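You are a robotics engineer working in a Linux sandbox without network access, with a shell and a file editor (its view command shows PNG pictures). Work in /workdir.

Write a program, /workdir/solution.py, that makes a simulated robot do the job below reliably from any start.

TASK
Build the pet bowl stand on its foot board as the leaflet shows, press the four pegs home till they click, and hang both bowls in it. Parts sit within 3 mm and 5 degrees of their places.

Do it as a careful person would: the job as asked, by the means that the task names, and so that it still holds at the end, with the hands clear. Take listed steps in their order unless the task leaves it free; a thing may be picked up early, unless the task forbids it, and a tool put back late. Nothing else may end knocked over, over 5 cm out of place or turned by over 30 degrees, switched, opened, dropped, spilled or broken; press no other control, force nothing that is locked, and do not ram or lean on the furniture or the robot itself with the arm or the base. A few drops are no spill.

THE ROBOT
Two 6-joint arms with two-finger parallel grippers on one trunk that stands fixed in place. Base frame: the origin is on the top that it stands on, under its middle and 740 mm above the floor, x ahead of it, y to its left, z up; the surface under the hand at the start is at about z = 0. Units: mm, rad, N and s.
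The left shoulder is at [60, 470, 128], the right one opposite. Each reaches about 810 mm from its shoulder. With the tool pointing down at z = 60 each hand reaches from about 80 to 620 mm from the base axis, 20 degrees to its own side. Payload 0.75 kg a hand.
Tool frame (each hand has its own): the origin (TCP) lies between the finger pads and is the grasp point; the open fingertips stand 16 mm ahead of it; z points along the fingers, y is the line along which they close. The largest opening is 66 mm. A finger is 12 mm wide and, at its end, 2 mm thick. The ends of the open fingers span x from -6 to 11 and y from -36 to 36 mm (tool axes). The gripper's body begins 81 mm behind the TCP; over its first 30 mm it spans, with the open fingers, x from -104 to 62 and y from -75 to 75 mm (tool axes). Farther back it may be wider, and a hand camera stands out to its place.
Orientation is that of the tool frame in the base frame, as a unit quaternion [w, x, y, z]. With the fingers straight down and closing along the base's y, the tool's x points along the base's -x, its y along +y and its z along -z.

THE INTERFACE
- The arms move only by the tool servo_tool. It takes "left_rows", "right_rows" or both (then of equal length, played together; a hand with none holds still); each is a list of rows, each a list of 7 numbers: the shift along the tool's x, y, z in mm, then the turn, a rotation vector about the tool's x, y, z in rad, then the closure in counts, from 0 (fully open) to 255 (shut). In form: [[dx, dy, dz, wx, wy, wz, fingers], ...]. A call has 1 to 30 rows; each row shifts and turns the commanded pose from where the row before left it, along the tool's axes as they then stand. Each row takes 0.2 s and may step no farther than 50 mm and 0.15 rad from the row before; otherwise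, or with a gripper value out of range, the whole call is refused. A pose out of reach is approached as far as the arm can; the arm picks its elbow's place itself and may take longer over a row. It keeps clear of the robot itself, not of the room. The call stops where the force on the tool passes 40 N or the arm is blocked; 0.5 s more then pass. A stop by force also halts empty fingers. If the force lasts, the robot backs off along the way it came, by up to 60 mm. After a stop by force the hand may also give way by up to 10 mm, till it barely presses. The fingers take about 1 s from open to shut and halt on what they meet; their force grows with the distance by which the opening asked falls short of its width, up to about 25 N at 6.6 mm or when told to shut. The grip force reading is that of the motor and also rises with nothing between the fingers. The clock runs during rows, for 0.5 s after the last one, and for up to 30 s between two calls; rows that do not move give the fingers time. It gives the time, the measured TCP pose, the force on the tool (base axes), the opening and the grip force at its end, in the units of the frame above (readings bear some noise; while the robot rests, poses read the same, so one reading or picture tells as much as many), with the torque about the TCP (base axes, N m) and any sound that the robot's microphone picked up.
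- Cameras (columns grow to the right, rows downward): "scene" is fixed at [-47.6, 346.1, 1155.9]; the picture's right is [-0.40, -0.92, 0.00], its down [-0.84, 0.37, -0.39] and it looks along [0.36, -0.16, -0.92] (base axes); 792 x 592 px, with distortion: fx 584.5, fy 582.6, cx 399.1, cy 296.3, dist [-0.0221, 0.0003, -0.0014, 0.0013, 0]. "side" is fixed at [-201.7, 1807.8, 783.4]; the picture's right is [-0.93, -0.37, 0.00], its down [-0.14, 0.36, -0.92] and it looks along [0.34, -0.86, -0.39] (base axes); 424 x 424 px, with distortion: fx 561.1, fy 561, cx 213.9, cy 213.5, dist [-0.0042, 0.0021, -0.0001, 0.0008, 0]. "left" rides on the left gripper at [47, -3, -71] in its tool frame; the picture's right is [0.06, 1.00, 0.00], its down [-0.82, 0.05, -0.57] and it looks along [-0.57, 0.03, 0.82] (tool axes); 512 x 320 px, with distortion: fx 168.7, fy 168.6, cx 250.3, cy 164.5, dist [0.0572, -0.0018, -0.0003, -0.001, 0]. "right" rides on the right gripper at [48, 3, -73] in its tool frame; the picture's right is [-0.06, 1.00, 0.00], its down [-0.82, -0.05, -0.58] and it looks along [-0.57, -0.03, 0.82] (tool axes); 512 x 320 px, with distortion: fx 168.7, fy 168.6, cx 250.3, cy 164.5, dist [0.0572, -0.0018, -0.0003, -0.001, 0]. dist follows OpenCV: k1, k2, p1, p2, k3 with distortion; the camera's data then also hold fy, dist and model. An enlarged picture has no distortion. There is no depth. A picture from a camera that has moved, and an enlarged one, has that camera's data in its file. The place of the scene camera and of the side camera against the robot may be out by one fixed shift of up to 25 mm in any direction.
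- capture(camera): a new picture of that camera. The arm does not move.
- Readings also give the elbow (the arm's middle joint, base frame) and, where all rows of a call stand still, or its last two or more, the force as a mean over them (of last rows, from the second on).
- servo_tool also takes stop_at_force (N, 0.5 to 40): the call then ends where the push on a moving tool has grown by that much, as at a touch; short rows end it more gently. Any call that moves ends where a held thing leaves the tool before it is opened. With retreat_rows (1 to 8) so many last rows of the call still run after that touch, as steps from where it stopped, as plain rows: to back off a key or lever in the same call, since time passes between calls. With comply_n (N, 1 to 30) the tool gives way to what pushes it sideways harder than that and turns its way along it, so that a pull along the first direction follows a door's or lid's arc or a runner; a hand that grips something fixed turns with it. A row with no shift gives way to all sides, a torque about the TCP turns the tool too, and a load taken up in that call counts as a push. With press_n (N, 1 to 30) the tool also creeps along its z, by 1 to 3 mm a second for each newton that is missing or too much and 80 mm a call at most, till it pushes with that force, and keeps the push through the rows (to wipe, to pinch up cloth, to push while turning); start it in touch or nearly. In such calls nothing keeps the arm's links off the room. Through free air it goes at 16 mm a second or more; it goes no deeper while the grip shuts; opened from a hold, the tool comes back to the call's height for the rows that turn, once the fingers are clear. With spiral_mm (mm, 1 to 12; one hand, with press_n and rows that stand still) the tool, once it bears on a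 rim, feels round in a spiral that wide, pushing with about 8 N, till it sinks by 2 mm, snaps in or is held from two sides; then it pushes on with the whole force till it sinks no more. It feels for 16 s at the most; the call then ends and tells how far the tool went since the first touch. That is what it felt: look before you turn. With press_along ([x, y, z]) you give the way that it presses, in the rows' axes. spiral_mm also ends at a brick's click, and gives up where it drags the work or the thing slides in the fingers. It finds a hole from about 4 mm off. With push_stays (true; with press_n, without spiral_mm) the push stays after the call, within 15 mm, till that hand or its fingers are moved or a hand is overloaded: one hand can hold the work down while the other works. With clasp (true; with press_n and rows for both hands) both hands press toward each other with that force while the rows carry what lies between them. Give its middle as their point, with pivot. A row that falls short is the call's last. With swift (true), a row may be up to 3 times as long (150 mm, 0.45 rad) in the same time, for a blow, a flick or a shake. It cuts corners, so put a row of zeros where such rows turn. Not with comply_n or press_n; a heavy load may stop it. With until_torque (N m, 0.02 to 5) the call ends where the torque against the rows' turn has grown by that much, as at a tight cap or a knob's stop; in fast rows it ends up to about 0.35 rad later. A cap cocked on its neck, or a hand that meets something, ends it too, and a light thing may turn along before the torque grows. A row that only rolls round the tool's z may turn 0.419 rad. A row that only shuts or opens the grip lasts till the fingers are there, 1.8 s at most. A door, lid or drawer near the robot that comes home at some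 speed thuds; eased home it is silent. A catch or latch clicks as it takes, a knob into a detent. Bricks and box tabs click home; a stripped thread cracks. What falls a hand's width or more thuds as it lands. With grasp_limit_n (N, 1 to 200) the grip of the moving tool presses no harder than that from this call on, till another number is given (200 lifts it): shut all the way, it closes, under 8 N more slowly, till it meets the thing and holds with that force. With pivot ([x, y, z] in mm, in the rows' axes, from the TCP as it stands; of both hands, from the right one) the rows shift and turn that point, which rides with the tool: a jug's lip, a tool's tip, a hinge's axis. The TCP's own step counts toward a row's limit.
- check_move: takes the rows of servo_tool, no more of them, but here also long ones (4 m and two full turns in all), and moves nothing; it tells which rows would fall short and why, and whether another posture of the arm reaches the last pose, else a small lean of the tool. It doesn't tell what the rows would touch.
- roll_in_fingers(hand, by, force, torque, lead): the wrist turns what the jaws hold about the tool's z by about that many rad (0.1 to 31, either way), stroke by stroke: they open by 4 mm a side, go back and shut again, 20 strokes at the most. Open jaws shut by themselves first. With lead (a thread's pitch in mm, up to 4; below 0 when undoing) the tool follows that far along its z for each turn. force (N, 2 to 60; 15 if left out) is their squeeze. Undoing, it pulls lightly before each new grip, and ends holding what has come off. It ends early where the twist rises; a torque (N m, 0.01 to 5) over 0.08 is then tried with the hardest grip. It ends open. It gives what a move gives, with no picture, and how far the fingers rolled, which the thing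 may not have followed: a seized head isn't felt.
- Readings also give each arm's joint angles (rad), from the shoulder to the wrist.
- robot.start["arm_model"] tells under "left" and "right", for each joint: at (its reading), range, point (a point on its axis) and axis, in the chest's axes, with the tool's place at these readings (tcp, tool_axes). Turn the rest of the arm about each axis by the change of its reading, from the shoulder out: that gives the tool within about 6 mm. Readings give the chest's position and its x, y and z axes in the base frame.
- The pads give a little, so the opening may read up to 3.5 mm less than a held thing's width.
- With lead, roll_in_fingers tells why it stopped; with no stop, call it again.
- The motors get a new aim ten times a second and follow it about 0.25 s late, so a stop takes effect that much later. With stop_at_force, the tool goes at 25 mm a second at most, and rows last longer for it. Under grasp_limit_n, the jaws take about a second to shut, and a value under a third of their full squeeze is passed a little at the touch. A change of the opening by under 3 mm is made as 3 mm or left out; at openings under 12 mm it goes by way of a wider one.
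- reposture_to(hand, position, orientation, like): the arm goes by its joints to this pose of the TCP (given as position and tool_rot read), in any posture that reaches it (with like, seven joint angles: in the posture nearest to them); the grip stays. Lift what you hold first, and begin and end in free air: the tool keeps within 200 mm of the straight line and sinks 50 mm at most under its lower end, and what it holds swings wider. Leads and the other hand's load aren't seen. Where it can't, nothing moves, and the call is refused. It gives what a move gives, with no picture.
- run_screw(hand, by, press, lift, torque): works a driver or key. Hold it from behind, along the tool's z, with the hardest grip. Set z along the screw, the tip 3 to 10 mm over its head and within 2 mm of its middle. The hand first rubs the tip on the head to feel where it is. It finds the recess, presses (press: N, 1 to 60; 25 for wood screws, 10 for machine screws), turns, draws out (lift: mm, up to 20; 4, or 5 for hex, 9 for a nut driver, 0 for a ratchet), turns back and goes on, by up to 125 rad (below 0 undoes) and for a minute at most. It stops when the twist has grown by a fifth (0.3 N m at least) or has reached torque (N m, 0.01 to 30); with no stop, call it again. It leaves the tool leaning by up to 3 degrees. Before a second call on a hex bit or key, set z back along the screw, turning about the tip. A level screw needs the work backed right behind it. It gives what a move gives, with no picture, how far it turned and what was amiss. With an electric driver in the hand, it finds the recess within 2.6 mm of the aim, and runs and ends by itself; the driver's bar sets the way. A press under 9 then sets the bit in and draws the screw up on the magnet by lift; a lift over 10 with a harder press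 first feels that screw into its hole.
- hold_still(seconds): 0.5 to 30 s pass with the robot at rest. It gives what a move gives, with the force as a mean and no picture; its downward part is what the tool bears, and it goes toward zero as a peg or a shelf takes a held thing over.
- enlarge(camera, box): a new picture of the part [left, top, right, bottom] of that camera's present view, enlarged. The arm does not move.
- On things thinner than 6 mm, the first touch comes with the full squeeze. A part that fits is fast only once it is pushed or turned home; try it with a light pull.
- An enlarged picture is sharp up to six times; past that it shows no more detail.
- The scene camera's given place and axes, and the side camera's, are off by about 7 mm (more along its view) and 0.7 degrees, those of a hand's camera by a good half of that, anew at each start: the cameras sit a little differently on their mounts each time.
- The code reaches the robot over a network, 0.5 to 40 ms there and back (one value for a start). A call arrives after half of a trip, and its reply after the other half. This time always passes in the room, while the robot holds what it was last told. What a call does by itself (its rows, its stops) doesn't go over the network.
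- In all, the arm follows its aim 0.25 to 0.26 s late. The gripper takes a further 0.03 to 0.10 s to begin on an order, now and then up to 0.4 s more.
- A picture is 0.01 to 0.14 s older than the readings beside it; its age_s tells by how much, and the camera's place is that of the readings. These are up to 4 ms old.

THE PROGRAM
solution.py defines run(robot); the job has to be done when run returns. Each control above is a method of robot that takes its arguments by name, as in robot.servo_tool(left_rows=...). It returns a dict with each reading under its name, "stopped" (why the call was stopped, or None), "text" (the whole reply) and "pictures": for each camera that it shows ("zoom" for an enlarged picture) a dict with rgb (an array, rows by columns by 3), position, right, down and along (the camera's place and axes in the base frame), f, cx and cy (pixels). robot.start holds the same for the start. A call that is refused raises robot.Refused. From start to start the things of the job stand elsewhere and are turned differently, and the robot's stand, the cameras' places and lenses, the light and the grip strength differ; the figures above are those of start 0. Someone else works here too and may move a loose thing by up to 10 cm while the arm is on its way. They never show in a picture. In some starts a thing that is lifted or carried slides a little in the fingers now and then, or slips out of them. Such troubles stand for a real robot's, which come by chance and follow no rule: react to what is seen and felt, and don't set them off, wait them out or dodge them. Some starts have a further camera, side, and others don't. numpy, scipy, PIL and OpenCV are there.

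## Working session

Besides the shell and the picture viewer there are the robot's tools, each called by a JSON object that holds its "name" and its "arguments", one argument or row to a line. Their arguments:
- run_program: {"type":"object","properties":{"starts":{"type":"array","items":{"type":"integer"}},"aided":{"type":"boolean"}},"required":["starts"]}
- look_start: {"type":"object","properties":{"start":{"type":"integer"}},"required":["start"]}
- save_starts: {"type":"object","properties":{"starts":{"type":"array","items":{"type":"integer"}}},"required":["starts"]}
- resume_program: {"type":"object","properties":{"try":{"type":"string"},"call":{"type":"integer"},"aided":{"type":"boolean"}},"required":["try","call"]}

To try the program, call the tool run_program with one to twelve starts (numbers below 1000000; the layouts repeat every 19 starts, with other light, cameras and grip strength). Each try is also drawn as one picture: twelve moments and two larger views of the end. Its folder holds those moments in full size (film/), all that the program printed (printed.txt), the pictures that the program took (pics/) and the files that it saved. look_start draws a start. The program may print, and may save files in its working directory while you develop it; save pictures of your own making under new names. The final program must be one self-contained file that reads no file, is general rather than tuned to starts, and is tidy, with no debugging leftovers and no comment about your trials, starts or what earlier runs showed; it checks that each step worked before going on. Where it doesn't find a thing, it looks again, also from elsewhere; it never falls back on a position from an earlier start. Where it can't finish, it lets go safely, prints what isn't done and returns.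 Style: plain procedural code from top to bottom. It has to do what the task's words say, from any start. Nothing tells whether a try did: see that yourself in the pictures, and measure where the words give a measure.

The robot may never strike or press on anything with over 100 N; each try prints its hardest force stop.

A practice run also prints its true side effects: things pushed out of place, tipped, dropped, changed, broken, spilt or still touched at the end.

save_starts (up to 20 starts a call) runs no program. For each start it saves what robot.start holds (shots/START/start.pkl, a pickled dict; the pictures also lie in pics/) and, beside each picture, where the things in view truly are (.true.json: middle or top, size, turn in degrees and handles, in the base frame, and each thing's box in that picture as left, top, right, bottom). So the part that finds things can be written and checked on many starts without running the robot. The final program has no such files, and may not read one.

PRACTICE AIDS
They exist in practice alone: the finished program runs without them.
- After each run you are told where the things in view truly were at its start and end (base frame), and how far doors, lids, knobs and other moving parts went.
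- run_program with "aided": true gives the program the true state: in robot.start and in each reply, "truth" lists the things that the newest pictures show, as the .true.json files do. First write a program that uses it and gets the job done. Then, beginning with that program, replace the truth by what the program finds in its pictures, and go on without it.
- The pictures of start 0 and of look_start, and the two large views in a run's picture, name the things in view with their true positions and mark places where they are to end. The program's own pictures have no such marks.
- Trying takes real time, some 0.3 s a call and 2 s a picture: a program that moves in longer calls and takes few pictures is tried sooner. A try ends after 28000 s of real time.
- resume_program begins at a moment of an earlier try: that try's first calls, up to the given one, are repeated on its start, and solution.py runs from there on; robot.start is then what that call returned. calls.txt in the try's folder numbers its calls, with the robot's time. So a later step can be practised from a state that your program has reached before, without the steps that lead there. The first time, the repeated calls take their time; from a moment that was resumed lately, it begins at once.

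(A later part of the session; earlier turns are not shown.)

```bash
cd /workdir && cat src/i_map.py src/j_plan.py src/l_run.py
```

```text
# ---------------------------------------------------------------- the survey, and getting to know the arms

WOOD = ['top', 'leg', 'long rail', 'end rail', 'cross rail']
AT_REST = (1e3, 1e3, 0.15), (0.1, 0.1, 1e3)


def begin(robot):
    """Sets up the filter from the first readings."""
    for table in (state, things, arms):
        table.clear()
    lenses = {camera: as_view(robot.start['pictures'][camera]) for camera in ('scene', 'left', 'right')}
    state.update(robot=robot, reply=robot.start, cov=np.zeros((0, 0)), lens=lenses, fixtures=[], seated={0: 'board'}, mishaps={})
    for lens in lenses.values():
        lens['grey'] = bench_colour(lens)
    hang('scene camera', None, lenses['scene']['T'], doubt((14, 14, 18), 0.8))
    for hand in SIDE:
        q = read_joints(robot.start, hand)
        T, mount = fk(hand, q), inv(fk(hand, q)) @ lenses[hand]['T']
        arms[hand] = dict(q=q, offsets=np.zeros(6), mount=mount, width=robot.start[hand + '_gripper_width'], closure=0, aim=T, adrift=True,
                          lag=LAG_MEAN.copy(), **{'lag cov': np.array([np.diag(s ** 2) for s in LAG_SPREAD])})
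        hang(hand + ' base', None, np.eye(4), spread(np.eye(4), (6, 6, 3), (0.15, 0.15, 0.4), pose(SHOULDER[hand])))
        hang(hand + ' arm', hand + ' base', T, np.diag(np.radians([0.01, 0.4, 0.5, 2.2, 2.2, 2.2]) ** 2))
        hang(hand, hand + ' arm', np.eye(4), WOBBLE)
        hang(hand + ' camera', hand, mount, doubt((3.2, 3.2, 5.5), 0.5))
        hang(hand + ' fingers', hand, np.eye(4), doubt(0.01, 0.01))
    note_reply(robot.start)


def bench_picture():
    """The whole bench from the scene camera, put together from enlarged pictures."""
    lens = dict(state['lens']['scene'], T=locate('scene camera'))
    uv = project(lens, np.array(list(itertools.product(range(BENCH[0], BENCH[1], 20), range(BENCH[2], BENCH[3], 20), [0.0]))))
    uv, size = uv[in_picture(lens, uv)], np.array(lens['rgb'].shape[1::-1]) / 2.4
    lo, hi = uv.min(0), np.maximum(uv.max(0), uv.min(0) + size)
    starts = [np.linspace(a, b - s, int(np.ceil((b - a) / (s - 12)))) for a, b, s in zip(lo, hi, size)]
    boxes = [np.r_[c, c + size] for c in map(np.array, itertools.product(*starts)) if ((uv > c) & (uv < c + size)).all(1).any()]
    tiles = [as_view(state['robot'].enlarge(camera='scene', box=[int(v) for v in b])['pictures']['zoom']) for b in boxes]
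    return dict(stitch(tiles), T=lens['T'], frame='scene camera', grey=lens['grey'])


def unexplained(view, skip=()):
    """The pixels of the bench that no known part covers."""
    area = np.zeros(view['rgb'].shape[:2], np.uint8)
    cv2.fillConvexPoly(area, project(view, [(BENCH[i], BENCH[j], 0) for i, j in ((0, 2), (0, 3), (1, 3), (1, 2))]).astype(np.int32), 1)
    for name in parts():
        if not things[name]['lost'] and kind_of(name) not in skip:
            cv2.fillConvexPoly(area, hull_pixels(view, SHAPES[kind_of(name)], locate(name), 2), 0)
    for body, T in state['fixtures']:
        cv2.fillConvexPoly(area, cv2.convexHull(project(view, apply(T, body['skin'])).clip(-1e4, 1e4).astype(np.int32)), 0)
    return area


def missing(kind):
    """The names of a kind's parts whose place is not known."""
    names = [f'{kind} {i + 1}' if SHAPES[kind]['count'] > 1 else kind for i in range(SHAPES[kind]['count'])]
    return [name for name in names if name not in things or things[name]['lost']]


def enter(view, kind, T, rest):
    """Enters a part found at T, where it must lie as rest does but for a level shift and turn."""
    name, camera = missing(kind)[0], locate(view['frame'])
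    cov = spread(T, (1, 1, 30), 1e-3, facing(T[:3, 3], T[:3, 3] - camera[:3, 3], EY)) + spread(T, 1e-3, (2, 2, 1))
    hang(name, view['frame'], inv(camera) @ T, cov, kind=kind, lost=False, lead=0.0)
    rehang(name, None, 0)
    turn = (T @ inv(rest))[:3, :3]
    level = pose(T[:3, 3] * [1, 1, 0], rot(EZ * np.arctan2(turn[1, 0] - turn[0, 1], turn[0, 0] + turn[1, 1]))) @ rest
    expect(name, None, level, spread(level, *AT_REST) + (kind == 'peg') * doubt(0.3, 2))
    observe(view, name)
    return name


def settle_twin(view, name):
    """Turns a part's frame so that its slots or its notch agree with the pictures so far; tells if it had to."""
    view['T'], shape, walls = locate(view['frame']), SHAPES[kind_of(name)], screens(view, name)
    scores = np.array([edge_support(view, shape, locate(name) @ pose(R=R), walls) for R in shape['twins']])
    scores[0] += things[name]['lead']
    turn_frame(name, pose(R=shape['twins'][scores.argmax()]))
    things[name]['lead'] = np.diff(np.sort(scores))[-1]
    return scores.argmax() > 0


def turn_frame(name, turn):
    at, A = things[name]['at'], adjoint(inv(turn))
    things[name]['T'] = things[name]['T'] @ turn
    state['cov'][at] = A @ state['cov'][at]
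    state['cov'][:, at] = state['cov'][:, at] @ A.T


def find_standing_pegs(view):
    """Pegs in their holder show as dark heads over its holes."""
    view['T'] = locate(view['frame'])
    T, ring = locate('holder'), np.array(ring_points(EZ * 20, 6.5, 1, 1))[:, :3]
    bare = np.median(sample(view['rgb'], project(view, apply(T, [(x, 0, 10) for x in (-80, -44, 0, 44, 80)]))), 0)
    for x, y in HOLDER_HOLES:
        U = pose(apply(T, (x, y, 0)) * [1, 1, 0] + EZ * 25)
        head = np.median(sample(view['rgb'], project(view, apply(U, ring))), 0)
        known = any(gap(locate(name), U)[0] < 10 for name in parts('peg') if not things[name]['lost'])
        if head[1] < 0.65 * bare[1] and missing('peg') and not known:
            enter(view, 'peg', U, pose(EZ * 25))


def gather(view, kinds, level=0.0):
    """Enters the missing parts of these kinds that a picture from above shows lying at a level."""
    kinds = [kind for kind in kinds if missing(kind)]
    if kinds:
        view.update(T=locate(view['frame']), backdrop=None)
        loose = min(1.0, np.trace(relative(view['frame'], None)[2][3:5, 3:5]) / np.radians(1) ** 2)
        for hit in find_parts(view, kinds, unexplained(view, ['board', 'top'] if level else []), level, loose):
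            if missing(hit['kind']):
                name = enter(view, hit['kind'], locate(view['frame']) @ hit['seen'], hit['rest'])
                if 'twins' in SHAPES[hit['kind']]:
                    close = take_picture('scene', corners_of(name, 5))
                    observe(close, name)
                    settle_twin(close, name)


def stand_shape():
    """Once rails hide the board's edges, the stand is known by the wooden parts built in, as one shape."""
    built = [SEATS[index] for index in state['seated'] if SEATS[index]['kind'] in WOOD]
    if len(built) > 4:
        spans = [np.sort(apply(seat['T'], np.outer((-1, 1), SHAPES[seat['kind']]['half'])).round(1), 0) for seat in built]
        return dict(block_shape([span.clip((-999, -999, 12)).T.ravel() for span in spans]), material='pine', half=SHAPES['board']['half'])


def survey(posture=PARKED):
    """With the arms out of the way, checks the stand and the loose parts and looks for those that are missing."""
    withdraw(posture)
    view = bench_picture()
    for name in parts():
        if name == 'board':
            recheck(view, name, spread(locate(name), (50, 50, 0), (0, 0, 12)), stand_shape())
        elif not things[name]['lost'] and things[name]['parent'] is None and observe(view, name) is False:
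            things[name]['lost'] = True
    for kinds in (['board'], ['holder'], WOOD, ['bowl']):
        gather(view, kinds)
    if not missing('holder'):
        find_standing_pegs(view)
    gather(view, ['peg'])
    state['fixtures'] = state['fixtures'] or find_leaflet(view, unexplained(view))
    return view


def viewpoint(hand, target, distance, avoid=()):
    """A posture from which a hand's camera sees a point clear of the fingers, unlike the postures to avoid."""
    rng, walls, best = np.random.default_rng(len(avoid)), obstacles(hand), None
    mount = things[hand + ' camera']['T'][:3, 3]
    for _ in range(300):
        toward = unit(target - SHOULDER[hand])
        T = facing((0, 0, 0), toward * rng.uniform(0, 1.2) - EZ + rng.normal(0, 0.45, 3), rng.normal(size=3))
        T[:3, 3] = target - T[:3, :3] @ (mount + unit([-0.15, 0, 1]) * distance * rng.uniform(0.9, 1.4))
        q = solve(hand, T, margin=0.2)
        if q is None or abs(q[3]) > 1.6 or T[2, 3] < 130 or T[2, 2] > -0.5:
            continue
        unlike = min([np.linalg.norm((q - other)[3:]) for other in avoid], default=0)
        cost = np.abs(q - joints(hand)).max() + np.linalg.norm(T[:3, 3] - target) / 200 - 2 * min(unlike, 1.3)
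        if (best is None or cost < best[0]) and room_at(hand, q, walls, 66, load_of(hand)) > 30:
            best = cost, q
    return None if best is None else best[1]


def calibrate(hand):
    """Learns how a hand's camera sits, from its fingers, and how the arm misreads, from known parts; tells if that worked."""
    postures, good = [], 0
    own = sorted(parts(*WOOD), key=lambda name: np.linalg.norm(locate(name)[:3, 3] - SHOULDER[hand] - [250, 150 * SIDE[hand], 0]))
    for name in ['board', 'board'] + own[:1] + ['board'] * 3:
        q = viewpoint(hand, locate(name)[:3, 3], 260, postures)
        if q is None or travel(hand, q):
            continue
        postures.append(q)
        view = take_picture(hand)
        if np.trace(relative(hand + ' camera', hand)[2][:3, :3]) > 0.5:
            for width in (14, 34):
                shape = finger_shape(grip(hand, width))
                observe(dict(take_picture(hand), open=view['rgb']), hand + ' fingers', shape, 0.75)
            grip(hand, 66)
        if observe(view, name, least=0.7):
            good += 1
            for other in nearby(hand, 5):
                if other != name:
                    observe(view, other, least=0.7)
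        if good == 3:
            break
    withdraw(RESTING, [hand])
    return good >= 2


# ---------------------------------------------------------------- where the parts belong, and how they can be held

def seat_table():
    """The seats in the leaflet's order: pose on the board, depth of the fit, and the points of earlier seats that take the part."""
    seats = []

    def add(kind, x, y, z, yaw, depth, mates):
        seats.append(dict(kind=kind, T=pose((x, y, z)) @ turned(EZ, yaw), depth=depth, mates=[(m, np.r_[p, z]) for m, p in mates]))

    add('board', 0, 0, 0, 0, 0, [])
    for (x, y), yaw in zip(CORNERS, (0, 270, 90, 180)):
        add('leg', x, y, 48.7, yaw, 16.8, [(0, (x - 20, y)), (0, (x + 20, y))])
    for y, yaw, legs in ((-66, 0, (1, 3)), (66, 180, (2, 4))):
        add('long rail', 0, y, 88.2, yaw, 28, zip(legs, [(-134, y), (134, y)]))
    for x, legs in ((-145, (1, 2)), (145, (3, 4))):
        add('end rail', x, 0, 88.2, 90, 28, zip(legs, [(x, -55), (x, 55)]))
    add('cross rail', 0, 0, 92.2, 90, 20, [(5, (0, -61)), (6, (0, 61))])
    add('top', 0, 0, 109.2, 0, 0, enumerate(CORNERS, 1))
    for x, y in CORNERS:
        add('peg', x, y, 109.2, 0, 28, [(10, (x - 20, y)), (10, (x + 20, y))])
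    for x, y in BOWL_HOLES:
        add('bowl', x, y, 97.5, 0, 39, [(10, (x - 20, y)), (10, (x + 20, y))])
    return seats


SEATS = seat_table()
PINCH, FINGERTIP = np.array([4.3, 0, 10]), np.array([4.3, 0, 16.3])
SPINS = [rot(EZ * k * np.pi / 12) for k in range(24)]
ALIKE = {'end rail': HALF_TURNS, 'cross rail': HALF_TURNS, 'top': HALF_TURNS, 'peg': SPINS, 'bowl': SPINS}
LET_GO_ABOVE = {'peg': 6, 'bowl': 13}
LEEWAY = {'leg': 2.5, 'long rail': (9, 4), 'end rail': (9, 4), 'cross rail': (9, 4), 'top': 1.6, 'peg': 3, 'bowl': 4}
PUSHES = {'leg': (8, 16), 'long rail': (5, 10), 'end rail': (5, 10), 'cross rail': (5, 10), 'peg': (10, 17, 24, 31)}


def seat_pose(index, foot=None):
    """Where a part has to go, given where the parts that take it (or just the one under a foot) really are."""
    seat, board = SEATS[index], locate('board')
    meant = np.array([p for _, p in seat['mates']])
    found = np.array([apply(inv(board) @ locate(state['seated'][m]) @ inv(SEATS[m]['T']), p) for m, p in seat['mates']])
    a, b = meant - meant.mean(0), found - found.mean(0)
    yaw = np.arctan2(np.cross(a, b)[:, 2].sum(), (a * b).sum())
    used = slice(None) if foot is None or 'rail' not in seat['kind'] else [np.linalg.norm(meant - apply(seat['T'], foot), axis=1).argmin()]
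    return board @ pose(found[used].mean(0), rot(EZ * yaw)) @ pose(-meant[used].mean(0)) @ seat['T']


def pinches(point, inward, across, width, pitches, cost=0.0):
    """Tool poses in a part's frame that pinch a point from one side, at some pitches and either way round."""
    return [dict(T=facing(point, inward, way * across) @ turned(EY, pitch) @ pose(-PINCH), width=width, cost=cost)
            for way in (1, -1) for pitch in pitches]


def grasp_list(kind):
    fan, grasps = (0, -20, 20, -35, 35), []
    if kind == 'leg':
        for across in (EX, EY):
            grasps += pinches((0, 0, 20), -EZ, across, 30, (0, -20, 20, -35, 35, -50, 50))
            for way in (1, -1):
                grasps += pinches((0, 0, -17), way * np.cross(across, EZ), across, 30, fan)
    elif 'rail' in kind:
        height = SHAPES[kind]['half'][2]
        for x, cost in ((-18, 0), (18, 0), (-60, 0.5), (60, 0.5)) if kind == 'long rail' else ((0, 0), (-28, 0.4), (28, 0.4)):
            for way in (1, -1) if kind == 'long rail' else (1,):
                grasps += pinches((x, 0, way * (14 - height) / 2), -way * EZ, EY, 14, fan, cost)
                grasps += pinches((x, way * 3, 0), -way * EY, EZ, 2 * height, fan, cost)
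    elif kind == 'top':
        grasps = pinches((0, 0, 2.5), -EZ, EX, 27.5, (0, -12, 12, -24, 24, -34, 34))
    elif kind == 'peg':
        for pitch in (0, 20, 42, 60, 80, 100, 120):
            grasps += [dict(g, T=g['T'] @ pose(-1.5 * EZ)) for g in pinches((0, 0, 14), -EZ, EY, 18, (pitch, -pitch) if pitch else (0,))
                       if g['T'][1, 1] > 0]
    elif kind == 'bowl':
        grasps = pinches((58, 0, 15), -EZ, EX, 10, (0, -15, 15, -28, 28))
    hull = walls_of(HULLS[kind])
    return [g for g in grasps if clearance(hand_bodies(g['T'], 66)[8:], hull) > 6]


GRASPS = {kind: grasp_list(kind) for kind in SHAPES}


# ---------------------------------------------------------------- planning a part's way into its seat

STANDOFF = 65


def backed(T, distance):
    return T @ pose(-EZ * distance)


def raised(T, height):
    return pose(EZ * height) @ T


def tilt_of(T):
    return np.degrees(np.arccos(np.clip(-T[2, 2], -1, 1)))


def strain(q):
    """How awkward a posture is: stretched out, or with the wrist straight, folded or wrung."""
    return (3 * max(0, 0.95 - q[2]) + 2 * max(0, 0.7 - q[4]) + 3 * max(0, q[4] - 1.85)
            + 0.5 * max(0, abs(q[3]) - 0.8) + 0.2 * max(0, abs(q[5]) - 2))


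def stances(hand, grasp, poses, lift, fuss):
    """The ways a hand can reach a part at one of these poses, back off and lift it, as (cost, pose's number, postures), best first."""
    found = []
    for i, P in enumerate(poses):
        T = P @ grasp['T']
        q = solve(hand, T) if tilt_of(T) < 53 and abs(T[2, 1]) < 0.45 else None
        others = [] if q is None else [solve(hand, U, q, 0.07) for U in (backed(T, STANDOFF), raised(T, lift))]
        if others and all(o is not None and np.abs(o - q).max() < 0.8 for o in others):
            cost = grasp['cost'] + fuss * (tilt_of(T) / 45) ** 2 + 2 * T[2, 1] ** 2 + max(map(strain, [q] + others))
            found.append((cost, i, [q] + others))
    return sorted(found, key=lambda f: f[0])


def crowding(hand, grasp, postures, walls):
    """The widest opening for which there is room at the postures, and what the lack of room costs."""
    bodies = [arm_bodies(hand, q, 66) for q in postures]
    body = min(clearance(b[1:2] + b[10:], walls, 22) for b in bodies)
    for extra in (28, 18, 11) if body > 7 else ():
        opening = min(66, grasp['width'] + extra)
        fingers = arm_bodies(hand, postures[0], opening)[2:10]
        tips, sides = clearance(fingers, walls, 8), clearance([(s, raised(T, 5)) for s, T in fingers], walls, 8)
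        if tips > 0.3 and sides > min(4, extra / 5):
            return opening, (22 - body) / 20 + (28 - extra) / 30
    return None, np.inf


def best_stance(hand, grasp, poses, lift, fuss, walls):
    """The least costly stance for which there is room: (cost, pose's number, opening), or None."""
    best = None
    for cost, i, postures in stances(hand, grasp, poses, lift, fuss)[:12]:
        if best is None or cost < best[0]:
            opening, more = crowding(hand, grasp, postures, walls(i))
            if opening and (best is None or cost + more < best[0]):
                best = cost + more, i, opening
    return best


def meeting(name, giver, held_by, taken_by, walls):
    """The cost of passing a part from one hand to the other, and its pose for that."""
    G = {giver: held_by['T'], OTHER[giver]: taken_by['T']}
    wide = [min(66, g['width'] + 24) for g in (held_by, taken_by)]
    room = min(clearance(hand_bodies(backed(held_by['T'], a), wide[0] if a else held_by['width']),
                         walls_of(hand_bodies(backed(taken_by['T'], b), wide[1])), 18) for a, b in ((0, 0), (0, 30), (5, 0), (30, 0)))
    across, down = G['right'][:3, 2] - G['left'][:3, 2], G['right'][:3, 2] + G['left'][:3, 2]
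    if room < 8 or np.linalg.norm(across) < 0.5:
        return np.inf, None
    middle = (G['left'][:3, 3] + G['right'][:3, 3]) / 2
    centred, found = inv(facing(middle, -down + 1e-3 * G['left'][:3, 0], across)), []
    for x, y, z, pitch, roll in itertools.product((270, 350), (0, -70, 70), (220, 290), (0, -30, 25), (0, -20, 20)):
        M = pose((x, y, z)) @ turned(EY, pitch) @ turned(EX, roll) @ centred
        qs = [(hand, solve(hand, backed(M @ G[hand], d), None, 0.15)) for hand in SIDE for d in (0, STANDOFF)]
        if all(q is not None for _, q in qs) and all(np.abs(qs[k][1] - qs[k + 1][1]).max() < 0.8 for k in (0, 2)):
            found.append((sum(strain(q) for _, q in qs) / 2 + z / 1000 + abs(pitch) / 300 + abs(roll) / 200, M, qs))
    for cost, M, qs in sorted(found, key=lambda f: f[0])[:25]:
        apart = clearance(arm_bodies(*qs[0], 66)[:2], walls_of(arm_bodies(*qs[2], 66)))
        if apart > 30 and clearance(part_bodies(name, M), walls) > 30 and all(room_at(hand, q, walls, 66) > 30 for hand, q in qs):
            return 0.8 + cost + (18 - room) / 15, M
    return np.inf, None


def free_spots(name, walls):
    """Poses in which a part could be put down on the bench, well clear of the rest."""
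    rng, rest, spots = np.random.default_rng(0), SHAPES[kind_of(name)]['rests'][0], []
    for x, y, yaw in rng.uniform((130, -330, 0), (520, 330, 360), (1500, 3)):
        M = pose((x, y, 0)) @ turned(EZ, yaw) @ rest
        if len(spots) < 160 and clearance(part_bodies(name, M), walls[1:], 30) >= 30:
            spots.append(M)
    return spots


def plan(kind, seats):
    """The first step of the best way to bring some part of a kind into one of these seats, or None if there is no way."""
    grasps, alike = list(GRASPS[kind]), [pose(R=R) for R in ALIKE.get(kind, [np.eye(3)])]
    holder = next((hand for hand in SIDE if held(hand)), None)
    names = [held(holder)] if holder else [n for n in parts(kind) if not things[n]['lost'] and n not in state['seated'].values()]
    if not names:
        return None
    around = functools.cache(lambda name: walls_of(room_bodies([name])))
    room = around(names[0] if holder else None)
    nodes = list(itertools.product(SIDE, range(len(grasps))))
    shunned = lambda *key: state['mishaps'].get(key, 0)

    if holder:
        grasps.append(dict(T=inv(things[names[0]]['T']), width=arms[holder]['width'], cost=0))
        starts = {(holder, len(grasps) - 1): (0, None)}
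    else:
        starts, lying_at = {}, [(name, S) for name in names for S in alike]
        poses = [locate(name) @ S for name, S in lying_at]
        for hand, g in nodes:
            best = best_stance(hand, grasps[g], poses, 50, 0.4, lambda i: around(lying_at[i][0]))
            if best:
                name, S = lying_at[best[1]]
                starts[hand, g] = best[0] + shunned(name, hand, g), dict(do='pick', hand=hand, name=name, grasp=dict(grasps[g], T=S @ grasps[g]['T']),
                                                                         opening=best[2], blame=(name, hand, g))

    goals = [(index, S) for index in seats for S in alike]
    goal_poses = [raised(P, LET_GO_ABOVE.get(kind, 0)) @ S for P in map(seat_pose, seats) for S in alike]
    ends = {}
    for hand, g in nodes + list(starts) * bool(holder):
        best = best_stance(hand, grasps[g], goal_poses, SEATS[seats[0]]['depth'] + 30, 1.5, lambda i: room)
        if best:
            index, S = goals[best[1]]
            ends[hand, g] = best[0] + shunned(index, hand), dict(do='place', hand=hand, seat=index, turn=inv(S), opening=best[2], blame=(index, hand))

    spots = functools.cache(lambda: free_spots(names[0], room))

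    @functools.cache
    def on_bench(node):
        found = {}
        for cost, i, postures in stances(node[0], grasps[node[1]], [M @ S for M in spots() for S in alike], 50, 0.4):
            found.setdefault(i // len(alike), (cost, i % len(alike), postures))
        return found

    @functools.cache
    def link(a, b):
        options = [(np.inf, None)]
        if a[0] != b[0] and kind in ('leg', 'long rail', 'end rail', 'cross rail'):
            for S in alike:
                taken_by = dict(grasps[b[1]], T=S @ grasps[b[1]]['T'])
                cost, M = meeting(names[0], a[0], grasps[a[1]], taken_by, room)
                options.append((cost, dict(do='pass', hand=a[0], at=M, grasp=taken_by, blame=(kind, b))))
        shared = sorted(on_bench(a).keys() & on_bench(b).keys(), key=lambda i: on_bench(a)[i][0] + on_bench(b)[i][0])
        for i in shared[:8]:
            fits = [crowding(n[0], grasps[n[1]], on_bench(n)[i][2], room) for n in (a, b)]
            if fits[0][0] and fits[1][0]:
                cost = 0.8 + sum(fit[1] + on_bench(n)[i][0] for fit, n in zip(fits, (a, b)))
                options.append((cost, dict(do='put down', hand=a[0], at=spots()[i] @ alike[on_bench(a)[i][1]], opening=fits[0][0], blame=(kind, b))))
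                break
        cost, step = min(options, key=lambda option: option[0])
        return cost + shunned(kind, b), step

    chains = [(starts[a][0] + ends[a][0], [a]) for a in starts if a in ends]
    chains += [(starts[a][0] + ends[b][0] + 1.0, [a, b]) for a in starts for b in ends if a != b]
    best, tried = (np.inf, None), 0
    for relay in (False, True):
        if relay:
            tried = 0
            chains = [(starts[a][0] + ends[b][0] + grasps[m[1]]['cost'] + 2.0, [a, m, b]) for a in starts for b in ends for m in nodes]
        for bound, chain in sorted(chains, key=lambda c: c[0]):
            if bound >= best[0] or (best[1] and tried > 25):
                break
            tried += 1
            cost = starts[chain[0]][0] + ends[chain[-1]][0]
            for a, b in zip(chain, chain[1:]):
                cost += link(a, b)[0] if cost < best[0] else 0
            if cost < best[0]:
                best = cost, chain
    if best[1] is None:
        return None
    chain = best[1]
    return dict(starts[chain[0]][1] or (link(*chain[:2]) if len(chain) > 1 else ends[chain[0]])[1], cost=best[0], chain=chain)


# ---------------------------------------------------------------- the job

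STEPS = {'pick': pick, 'pass': pass_on, 'put down': put_down, 'place': place}


def look_for(kinds):
    """Searches the bench till no part of these kinds is missing, with the arms out of the way to one side and then to others."""
    for posture in (PARKED, RESTING, RESTING + [0.9, 0, 0, 0, 0, 0]):
        view = survey(posture)
        for level in {locate(name)[2, 3] + SHAPES[name]['half'][2] for name in parts('board', 'top') if not things[name]['lost']}:
            for kind in set(kinds) - {'board'}:
                gather(view, [kind], level)
        if not any(map(missing, kinds)):
            return


def build():
    """Fills the seats in the leaflet's order, planning each step afresh from what is known."""
    searches = 0
    while len(state['seated']) < len(SEATS) and sum(state['mishaps'].values()) < 12 and searches < 3:
        kind = next(seat['kind'] for index, seat in enumerate(SEATS) if index not in state['seated'])
        step = plan(kind, [index for index, seat in enumerate(SEATS) if seat['kind'] == kind and index not in state['seated']])
        if step is None:
            look_for([kind])
            searches += 1
            continue
        known = len(missing(kind))
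        trouble = STEPS[step['do']](step)
        if trouble and trouble != 'turned otherwise':
            state['mishaps'][step['blame']] = state['mishaps'].get(step['blame'], 0) + 0.5
        if len(missing(kind)) > known:
            look_for([kind])
        elif trouble and step['do'] == 'place':
            survey()
        searches = 0


def run(robot):
    begin(robot)
    look_for(list(SHAPES))
    calibrate('left')
    calibrate('right')
    build()
    withdraw(RESTING)
```

```bash
cd /workdir && cat src/x_dev.py tmp/dev.py tmp/m.py tmp/t11.py tmp/pk.py tmp/meas.py tmp/sim.py
```

```text
# ================================================================ DEV ONLY
import pickle, time, os, sys, traceback, copy
np.set_printoptions(suppress=True, linewidth=200, precision=1)
DEV = dict(calls=[], n=0, out=None, t0=time.process_time(), w0=time.time())
def log(*a):
    if DEV['out'] is None: DEV['out'] = open('dbg.txt', 'w')
    print('%3d %5.0f' % (DEV['n'], state['reply']['t'] if state else 0), *a, file=DEV['out'], flush=True)
def tw(T):
    x = untwist(T); return np.r_[x[:3], np.degrees(x[3:])]
def sd(C):
    x = np.sqrt(np.abs(np.diag(C))); return np.r_[x[:3], np.degrees(x[3:])]
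class Rec:
    def __init__(s, robot): s.r = robot; s.start = robot.start; s.Refused = robot.Refused
    def __getattr__(s, k):
        def f(**kw):
            r = getattr(s.r, k)(**kw); DEV['n'] += 1
            DEV['calls'].append((k, kw, {a: b if a != 'pictures' else {c: {x: y for x, y in p.items() if x != 'rgb'} for c, p in b.items()} for a, b in r.items()}))
            if 'text' in r and not r.get('pictures'):
                head = [l for l in r['text'].split('\n') if not l.startswith(('t:', 'left', 'right', 'chest', 'stops so', 'truth'))]
                if head: log('REPLY', k, head)
            if r.get('truth'): DEV['truth'] = r['truth']
            return r
        return f
def overlay(view, shape, T, colour, walls=None):
    k = 2 if view['rgb'].shape[1] <= 512 else 1
    if 'dbg' not in view:
        view['dbg'] = cv2.resize(view['rgb'].clip(0, 255).astype(np.uint8), None, fx=k, fy=k); view['n'] = DEV['n']
    for u in edges_in_view(view, shape, T, walls)[3]:
        x, y = np.round((u + .5) * k - .5).astype(int); view["dbg"][y:y + 2, x:x + 2] = colour
    os.makedirs('dbg', exist_ok=True); cv2.imwrite('dbg/%03d.jpg' % view['n'], view['dbg'][..., ::-1], [cv2.IMWRITE_JPEG_QUALITY, 92, cv2.IMWRITE_JPEG_SAMPLING_FACTOR, cv2.IMWRITE_JPEG_SAMPLING_FACTOR_444])
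_observe, _refine = observe, refine
def refine(views, shape, T, prior, cov, walls=None, *a):
    r = _refine(views, shape, T, prior, cov, walls, *a); DEV['fit'] = (r, walls, shape); return r
def observe(view, name, *a, **k):
    DEV['fit'] = None; X, _, C = relative(name, view['frame']); T = locate(name); V = locate(view['frame'])
    ok = _observe(view, name, *a, **k)
    if DEV['fit']:
        (U, post, share), walls, shape = DEV['fit']; v = dict(view, T=V)
        if not ok: overlay(v, shape, T, (255, 0, 255), walls)
        overlay(v, shape, U, (0, 0, 255) if ok else (255, 0, 0), walls); view['dbg'], view['n'] = v['dbg'], v['n']
        log('   obs', view['frame'][:5], name, ok, '%.2f' % share, tw(inv(T) @ U), 'prior', sd(C))
    return ok
def checkpoint(tag):
    pickle.dump(({k: v for k, v in state.items() if k != 'robot'}, things, arms, DEV['n']), open('ck_%d.pkl' % DEV['n'], 'wb')); log('CHECKPOINT', tag)
def restore(robot, path):
    s, t, a, DEV['n'] = pickle.load(open(path, 'rb'))
    for d, e in ((state, s), (things, t), (arms, a)): d.clear(); d.update(e)
    state['robot'] = robot
    if 'left_position' in robot.start: note_reply(robot.start)
def report():
    for n in parts(): log('  part', n, locate(n)[:3, 3], locate(n)[2, :3], things[n]['parent'], 'LOST' if things[n]['lost'] else '')
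    for h in SIDE: log('  arm', h, np.degrees(arms[h]['offsets']), 'base', tw(inv(pose(SHOULDER[h])) @ things[h + ' base']['T'] @ pose(SHOULDER[h])), 'mount', tw(inv(arms[h]['mount']) @ things[h + ' camera']['T']), 'lag', (arms[h]['lag'] * 1e3).round().astype(int).tolist())
def traced(name):
    f = globals()[name]
    def g(*a, **k):
        t = time.process_time(); r = f(*a, **k)
        short = lambda x: x if isinstance(x, (str, bool, int, type(None))) else round(float(x), 1) if isinstance(x, (float, np.floating)) else bool(x) if isinstance(x, np.bool_) else '.'
        log(name, *[short(x) for x in a], '->', short(r), 'cpu %.1f' % (time.process_time() - t) if time.process_time() - t > .5 else ''); return r
    globals()[name] = g
job = run
def run(robot):
    robot = Rec(robot)
    try:
        main(robot)
    except Enough:
        pass
    except Exception:
        log(traceback.format_exc()); print(traceback.format_exc()[-600:])
    finally:
        pickle.dump(DEV['calls'], open('calls.pkl', 'wb'))
        if state: report(); checkpoint('end')
        print('seated', len(state.get('seated', ())) - 1, 'cpu %.0f wall %.0f' % (time.process_time() - DEV['t0'], time.time() - DEV['w0']))
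for n in ('survey','look_for','calibrate','travel','settle_twin','close_in','take','slide','watch','insert','insert_rail','lay_on','pick','pass_on','put_down','place','grip','make_sure'): traced(n)
def where(hand=None):
    n=DEV.get('name'); i=DEV.get('seat')
    if n is None or i is None: return ''
    return (str(misfit(n,i).round(1).tolist()).replace(',',''),tw(inv(seat_pose(i))@locate(n))[3:])+(('F',state['reply'][hand+'_contact_force']) if hand else ())
_settle,_dip,_bear,_feel,_slide,_lu,_lg,_fo,_ins,_press,_plan=settle,dip,bear_down,feel_in,slide,line_up,let_go,feet_out,inspect,press,plan
def settle(hand,T,point,within,*a):
    n=DEV['n']; m0=shortfall(hand,T,point); r=_settle(hand,T,point,within,*a); m=shortfall(hand,T,point)
    log('  settle',r,DEV['n']-n,np.r_[m0[:3],np.degrees(m0[3:])],'->',np.r_[m[:3],np.degrees(m[3:])]); return r
def dip(hand,point,d):
    r=_dip(hand,point,d); log('  dip %.1f'%d,r or '',*where(hand)); return r
def bear_down(hand,T,point,f,*a):
    r=_bear(hand,T,point,f,*a); log('  bear',f,r,'short',shortfall(hand,T,point)[:3],'tilt %.0f'%tilt_of(T),'F',state['reply'][hand+'_contact_force']); return r
def feel_in(hand,*a):
    t=state['reply']['t']; r=_feel(hand,*a); log('  feel',*a,r,'%.1f s'%(state['reply']['t']-t),*where(hand)); return r
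def slide(hand,*a,**k):
    r=_slide(hand,*a,**k)
    if k.get('free') is False and held(hand): log('  slid',r or '',*where(hand))
    return r
def line_up(hand,*a):
    r=_lu(hand,*a); log('  lined',a[-1][0].round(),'tilt %.0f'%tilt_of(locate(hand)),*where()); return r
def let_go(hand,*a):
    log('  letgo',*where(hand)); return _lg(hand,*a)
def feet_out(hand,*a):
    r=_fo(hand,*a); log('  out',r[0].astype(int),int(r[1]),*where()); return r
def inspect(hand,name,index):
    r=_ins(hand,name,index); log('  inspect',r,*where(),'sd',sd(relative(name,'board')[2])); return r
def press(hand,name,index):
    r=_press(hand,name,index); log('  pressed',r); return r
class Enough(Exception): pass
def plan(kind,seats):
    checkpoint('plan')
    if sum(state['mishaps'].values())>DEV.get('cap',3) or kind==DEV.get('until'): raise Enough
    t=time.process_time(); step=_plan(kind,seats)
    if step is None: log('NO PLAN',kind); print('no plan',kind); return
    log('STEP',*[v for k,v in step.items() if k in ('do','hand','name','seat','chain','opening')],'%.1f'%step['cost'],'cpu %.0f'%(time.process_time()-t)); DEV['seat']=step.get('seat'); DEV['name']=held(step['hand'])
    return step
def stepper(k,f):
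    def g(step):
        r=f(step)
        if k=='place' and not r: log('SEATED')
        if r and r!='turned otherwise': print(step.get('name') or DEV['name'],k,r[:40])
        return r
    return g
STEPS={k:stepper(k,f) for k,f in {'pick':pick,'pass':pass_on,'put down':put_down,'place':place}.items()}
def resume(robot,pattern):
    import glob
    for f in sorted(glob.glob(pattern),key=lambda f:int(f.split('_')[-1][:-4])):
        r=pickle.load(open(f,'rb'))[0]['reply']
        if r['t']==robot.start['t'] and r.get('left_position')==robot.start.get('left_position'): return restore(robot,f)
    raise Exception('no checkpoint at %s'%robot.start['t'])
def main(robot):
    job(robot)
exec(open('tmp/pk.py').read())
def peg(R=9,h=12,r=4,L=42,c=2.6,ct=1.6):
    z=L/2
    rows = ring_points(EZ * z, R, 1, 1, c) + ring_points(EZ * (z-h), R, -1, 1, 0.3) + ring_points(EZ * -z, r, -1, 1, ct)
    for radius, lo, hi in ((R, z-h+.7, z-2), (r, 2-z, z-h-.7)):
        rows += [np.r_[0, 0, zz, way * EZ, np.zeros(6), radius] for zz in np.arange(lo, hi, 1.3) for way in (1, -1)]
    return dict(edges=np.array(rows), boxes=[], holes=[], rods=[(R-.4, z-h+.2, z-2), (r-.3, 1.5-z, z-h+.2)],material='peg',half=(9,9,21))
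s,t,a,n=pickle.load(open('runs/024_start9/ck_693.pkl','rb'))
state.update(s); things.update(t); arms.update(a)
v=getview('024_start9',693); v['T']=locate(v['frame'])
top=locate('top'); 
U,post,share=refine([v],SHAPES['top'],top,top,doubt(.5,.2),screens(v,'top')); print('top',share,untwist(inv(top)@U).round(2)); top=U
P=locate('peg 2'); x,y,_=apply(inv(top),P[:3,3])
for R in (8.5,9,9.5):
  for h in (11,12,13,14):
    T=top@pose((x,y,7+h-21)); sh=peg(R,h)
    U,post,share=refine([v],sh,T,T,doubt((2,2,.01),(.01,.01,.01)),screens(v,'peg 2'))
    Pp,N,O,uv,nrm,sc,lev=edges_in_view(v,sh,U,screens(v,'peg 2')); off,st=find_edges(v,'peg',uv,nrm,O,lev,6)
    print(R,h,'%.2f'%share,'rms px %.2f'%np.sqrt(np.mean(off[O,0]**2)),apply(inv(top),U[:3,3]).round(1),'px/mm %.1f'%np.median(sc))
T=top@pose((x,y,7+12-21)); sh=peg(9,12); U,post,share=refine([v],sh,T,T,doubt((2,2,.01),(.01,.01,.01)),screens(v,'peg 2'))
k=6; im=cv2.resize((255*(v['raw']/255.)**.6).astype(np.uint8),None,fx=k,fy=k,interpolation=cv2.INTER_CUBIC)
for u in edges_in_view(v,sh,U,screens(v,'peg 2'))[3]: cv2.circle(im,tuple(np.round((u+.5)*k-.5).astype(int)),2,(0,255,0),-1)
cv2.imwrite('tmp/o.png',im[100*k:230*k,150*k:300*k,::-1])
exec(open('tmp/meas.py').read())
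import pickle,copy
def picmap(run):
    """call number -> picture path"""
    calls=pickle.load(open('runs/%s/calls.pkl'%run,'rb')); fs=sorted(glob.glob('runs/%s/pics/*.json'%run),key=lambda f:int(f.split('/')[-1].split('_')[0]))
    J=[(f,json.load(open(f))) for f in fs]; out={}; j=0
    for n,(k,kw,r) in enumerate(calls,1):
        if k in('capture','enlarge'):
            p=list(r['pictures'].values())[0]
            for i in range(j,len(J)):
                d=J[i][1]
                if abs(d['f']-p['f'])<.2 and abs(d['cx']-p['cx'])<.2 and np.abs(np.array(d['position'])-p['position']).max()<.11: out[n]=(J[i][0][:-5]+'.png',kw['camera']); j=i+1; break
    return out
def getview(run,n,M={}):
    if run not in M: M[run]=picmap(run),pickle.load(open(sorted(glob.glob('runs/%s/ck_*.pkl'%run))[0],'rb'))[0]['lens']
    f,cam=M[run][0][n]
    return dict(as_view(pic(f)),grey=M[run][1][cam]['grey'],frame=cam+' camera',raw=pic(f)['rgb'])
import sys,time; sys.path.insert(0,'src')
import glob; exec(''.join(open(f).read() for f in sorted(glob.glob('src/[a-w]_*.py'))))
from tools import *
def draw(view,shape,T,k=1,im=None,walls=None):
    if im is None: im=cv2.resize(view['rgb'].astype(np.uint8),None,fx=k,fy=k,interpolation=cv2.INTER_CUBIC)
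    P,N,O,uv,n,_=edges_in_view(view,shape,T,walls)
    for u,o in zip(uv,O):
        x,y=np.round((u+.5)*k-.5).astype(int); im[y:y+1,x:x+1]=(0,0,255) if o else (255,0,0)
    return im
def board(a=145,b=65,m=8.8,L=170,W=85):
    return dict(block_shape([(-L,L,-W,W,0,24)],[(x-m,x+m,y-m,y+m,6,25) for x in(-a,a) for y in(-b,b)],0.5),material='board')
def report(view,shape,T,O_only=True,R=1.2):
    P,N,O,uv,n,_=edges_in_view(view,shape,T)
    C=inv(view['T'])@T
    sc=((pixels(view,apply(C,P+0.1*N))-uv)*n).sum(1)*10
    off,st=find_edges(view,shape['material'],uv,n,O,int(R*np.median(sc))+1)
    e=off[:,0]; w=st[:,0]
    E=shape['edges']; i=np.argmin(((P[:,None]-E[None,:,:3])**2).sum(2),1); D=E[i,3:6]; Q=E[i,:3]
    key=[(int(np.abs(d).argmax()),)+tuple(np.round(p*(np.abs(d)<.5),1))+(np.sign(p@np.abs(d)) if abs(p@np.abs(d))>40 and shape['material']=='board' and p[2]>1 and abs(p[0])<169 and abs(p[1])<84 else 0,) for p,d in zip(Q,D)]
    for k in sorted(set(key)):
        m=np.array([q==k for q in key])&(w>0.1)
        if m.sum()>=3 and (O[m].mean()>.5 or not O_only): print('  %s'%'xyz'[k[0]],np.round(Q[m].mean(0),1),'N',np.round(N[m].mean(0),1),'O' if O[m].mean()>.5 else '-',m.sum(),'off %.2f sd %.2f'%(np.median(e[m]/sc[m]),np.std(e[m]/sc[m])))
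def load(run):
    LOG,PICS=pickle.load(open(run+'/log.pkl','rb')); st=pickle.load(open('shots/%d/start.pkl'%(int(run.split('start')[1])%19),'rb'))
    grey={c:bench_colour(as_view(p)) for c,p in st['pictures'].items()}
    for p in PICS: p['v']=dict(as_view(p['p']),grey=grey[p['cam']])
    return LOG,PICS
import json
def pic(path):
    d=json.load(open(path[:-4]+'.json')); d['rgb']=np.array(Image.open(path).convert('RGB')); return d
exec(open('tmp/meas.py').read())
KIND={'foot board':'board','stand leg':'leg','long rail':'long rail','end rail':'end rail','narrow cross rail':'cross rail','two-hole stand top':'top','steel pet bowl':'bowl','dark peg':'peg'}
class Fake:
    def __init__(s,st): s.start=st
def world(k):
    """belief from the saved start picture by the program's own finder + truth"""
    st=pickle.load(open('shots/%d/start.pkl'%k,'rb')); begin(Fake(st)); state.update(seated={0:'board'},mishaps={})
    tr=json.load(open('shots/%d/pics/000_scene.true.json'%k))['things']
    return st,tr
def fill(k):
    st,tr=world(k); rng=np.random.default_rng(k)
    for t in tr:
        kind=KIND[t['name']]; c=np.array(t['centre'])
        if t['tilt']>45:
            T=pose([c[0],c[1],0])@turned(EZ,t['yaw']-90)@SHAPES[kind]['rests'][0]
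            if kind=='leg': T=T@turned(EZ,rng.choice([180,90]))
        else: T=pose(c)@turned(EZ,t['yaw'])
        hang(missing(kind)[0],None,T,doubt(1,1),kind=kind,lost=False,built=False)
    v=state['lens']['scene']; v['frame']='scene camera'
    state['fixtures']=find_leaflet(v,unexplained(v))
def play_plan(k,verbose=True):
    fill(k); out=[]; t0=time.time()
    for kind in ['leg','long rail','end rail','cross rail','top','peg','bowl']:
        while True:
            seats=[i for i,s in enumerate(SEATS) if s['kind']==kind and i not in state['seated']]
            if not seats or (kind=='peg' and len(seats)==1): break
            t=time.time(); s=plan(kind,seats); dt=time.time()-t
            if s is None: out.append('NONE(%s)'%kind); 
            if s is None:
                h=next((h for h in SIDE if held(h)),None)
                n=held(h) if h else [n for n in parts(kind) if n not in state['seated'].values()][0]
                things[n].update(parent=None,T=seat_pose(seats[0])); state['seated'][seats[0]]=n; continue
            h=s['hand']; tag='(%.0fs)'%dt if dt>3 else ''
            if s['do']=='pick':
                out.append('|%s %s%.0f c%.1f%s'%(kind[:2],h[0].upper(),tilt_of(locate(s['name'])@s['grasp']['T']),s['cost'],tag))
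                things[s['name']].update(parent=h,T=inv(s['grasp']['T'])); arms[h]['width']=s['grasp']['width']
            elif s['do']=='pass':
                n=held(h); things[n].update(parent=OTHER[h],T=inv(s['grasp']['T'])); arms[OTHER[h]]['width']=s['grasp']['width']; out.append('pass'+tag)
            elif s['do']=='put down':
                things[held(h)].update(parent=None,T=s['at']); out.append('put'+tag)
            else:
                n=held(h); P=seat_pose(s['seat']); out.append('>%s%.0f%s'%(h[0].upper(),tilt_of(P@inv(s['turn'])@inv(things[n]['T'])),tag))
                things[n].update(parent=None,T=P); state['seated'][s['seat']]=n
            if len(out)>90: break
    print(k,len(state['fixtures']),' '.join(out),'%.0fs'%(time.time()-t0),flush=True)
if __name__=='__main__' and len(sys.argv)>1:
    for k in sys.argv[1:]: play_plan(int(k))
```

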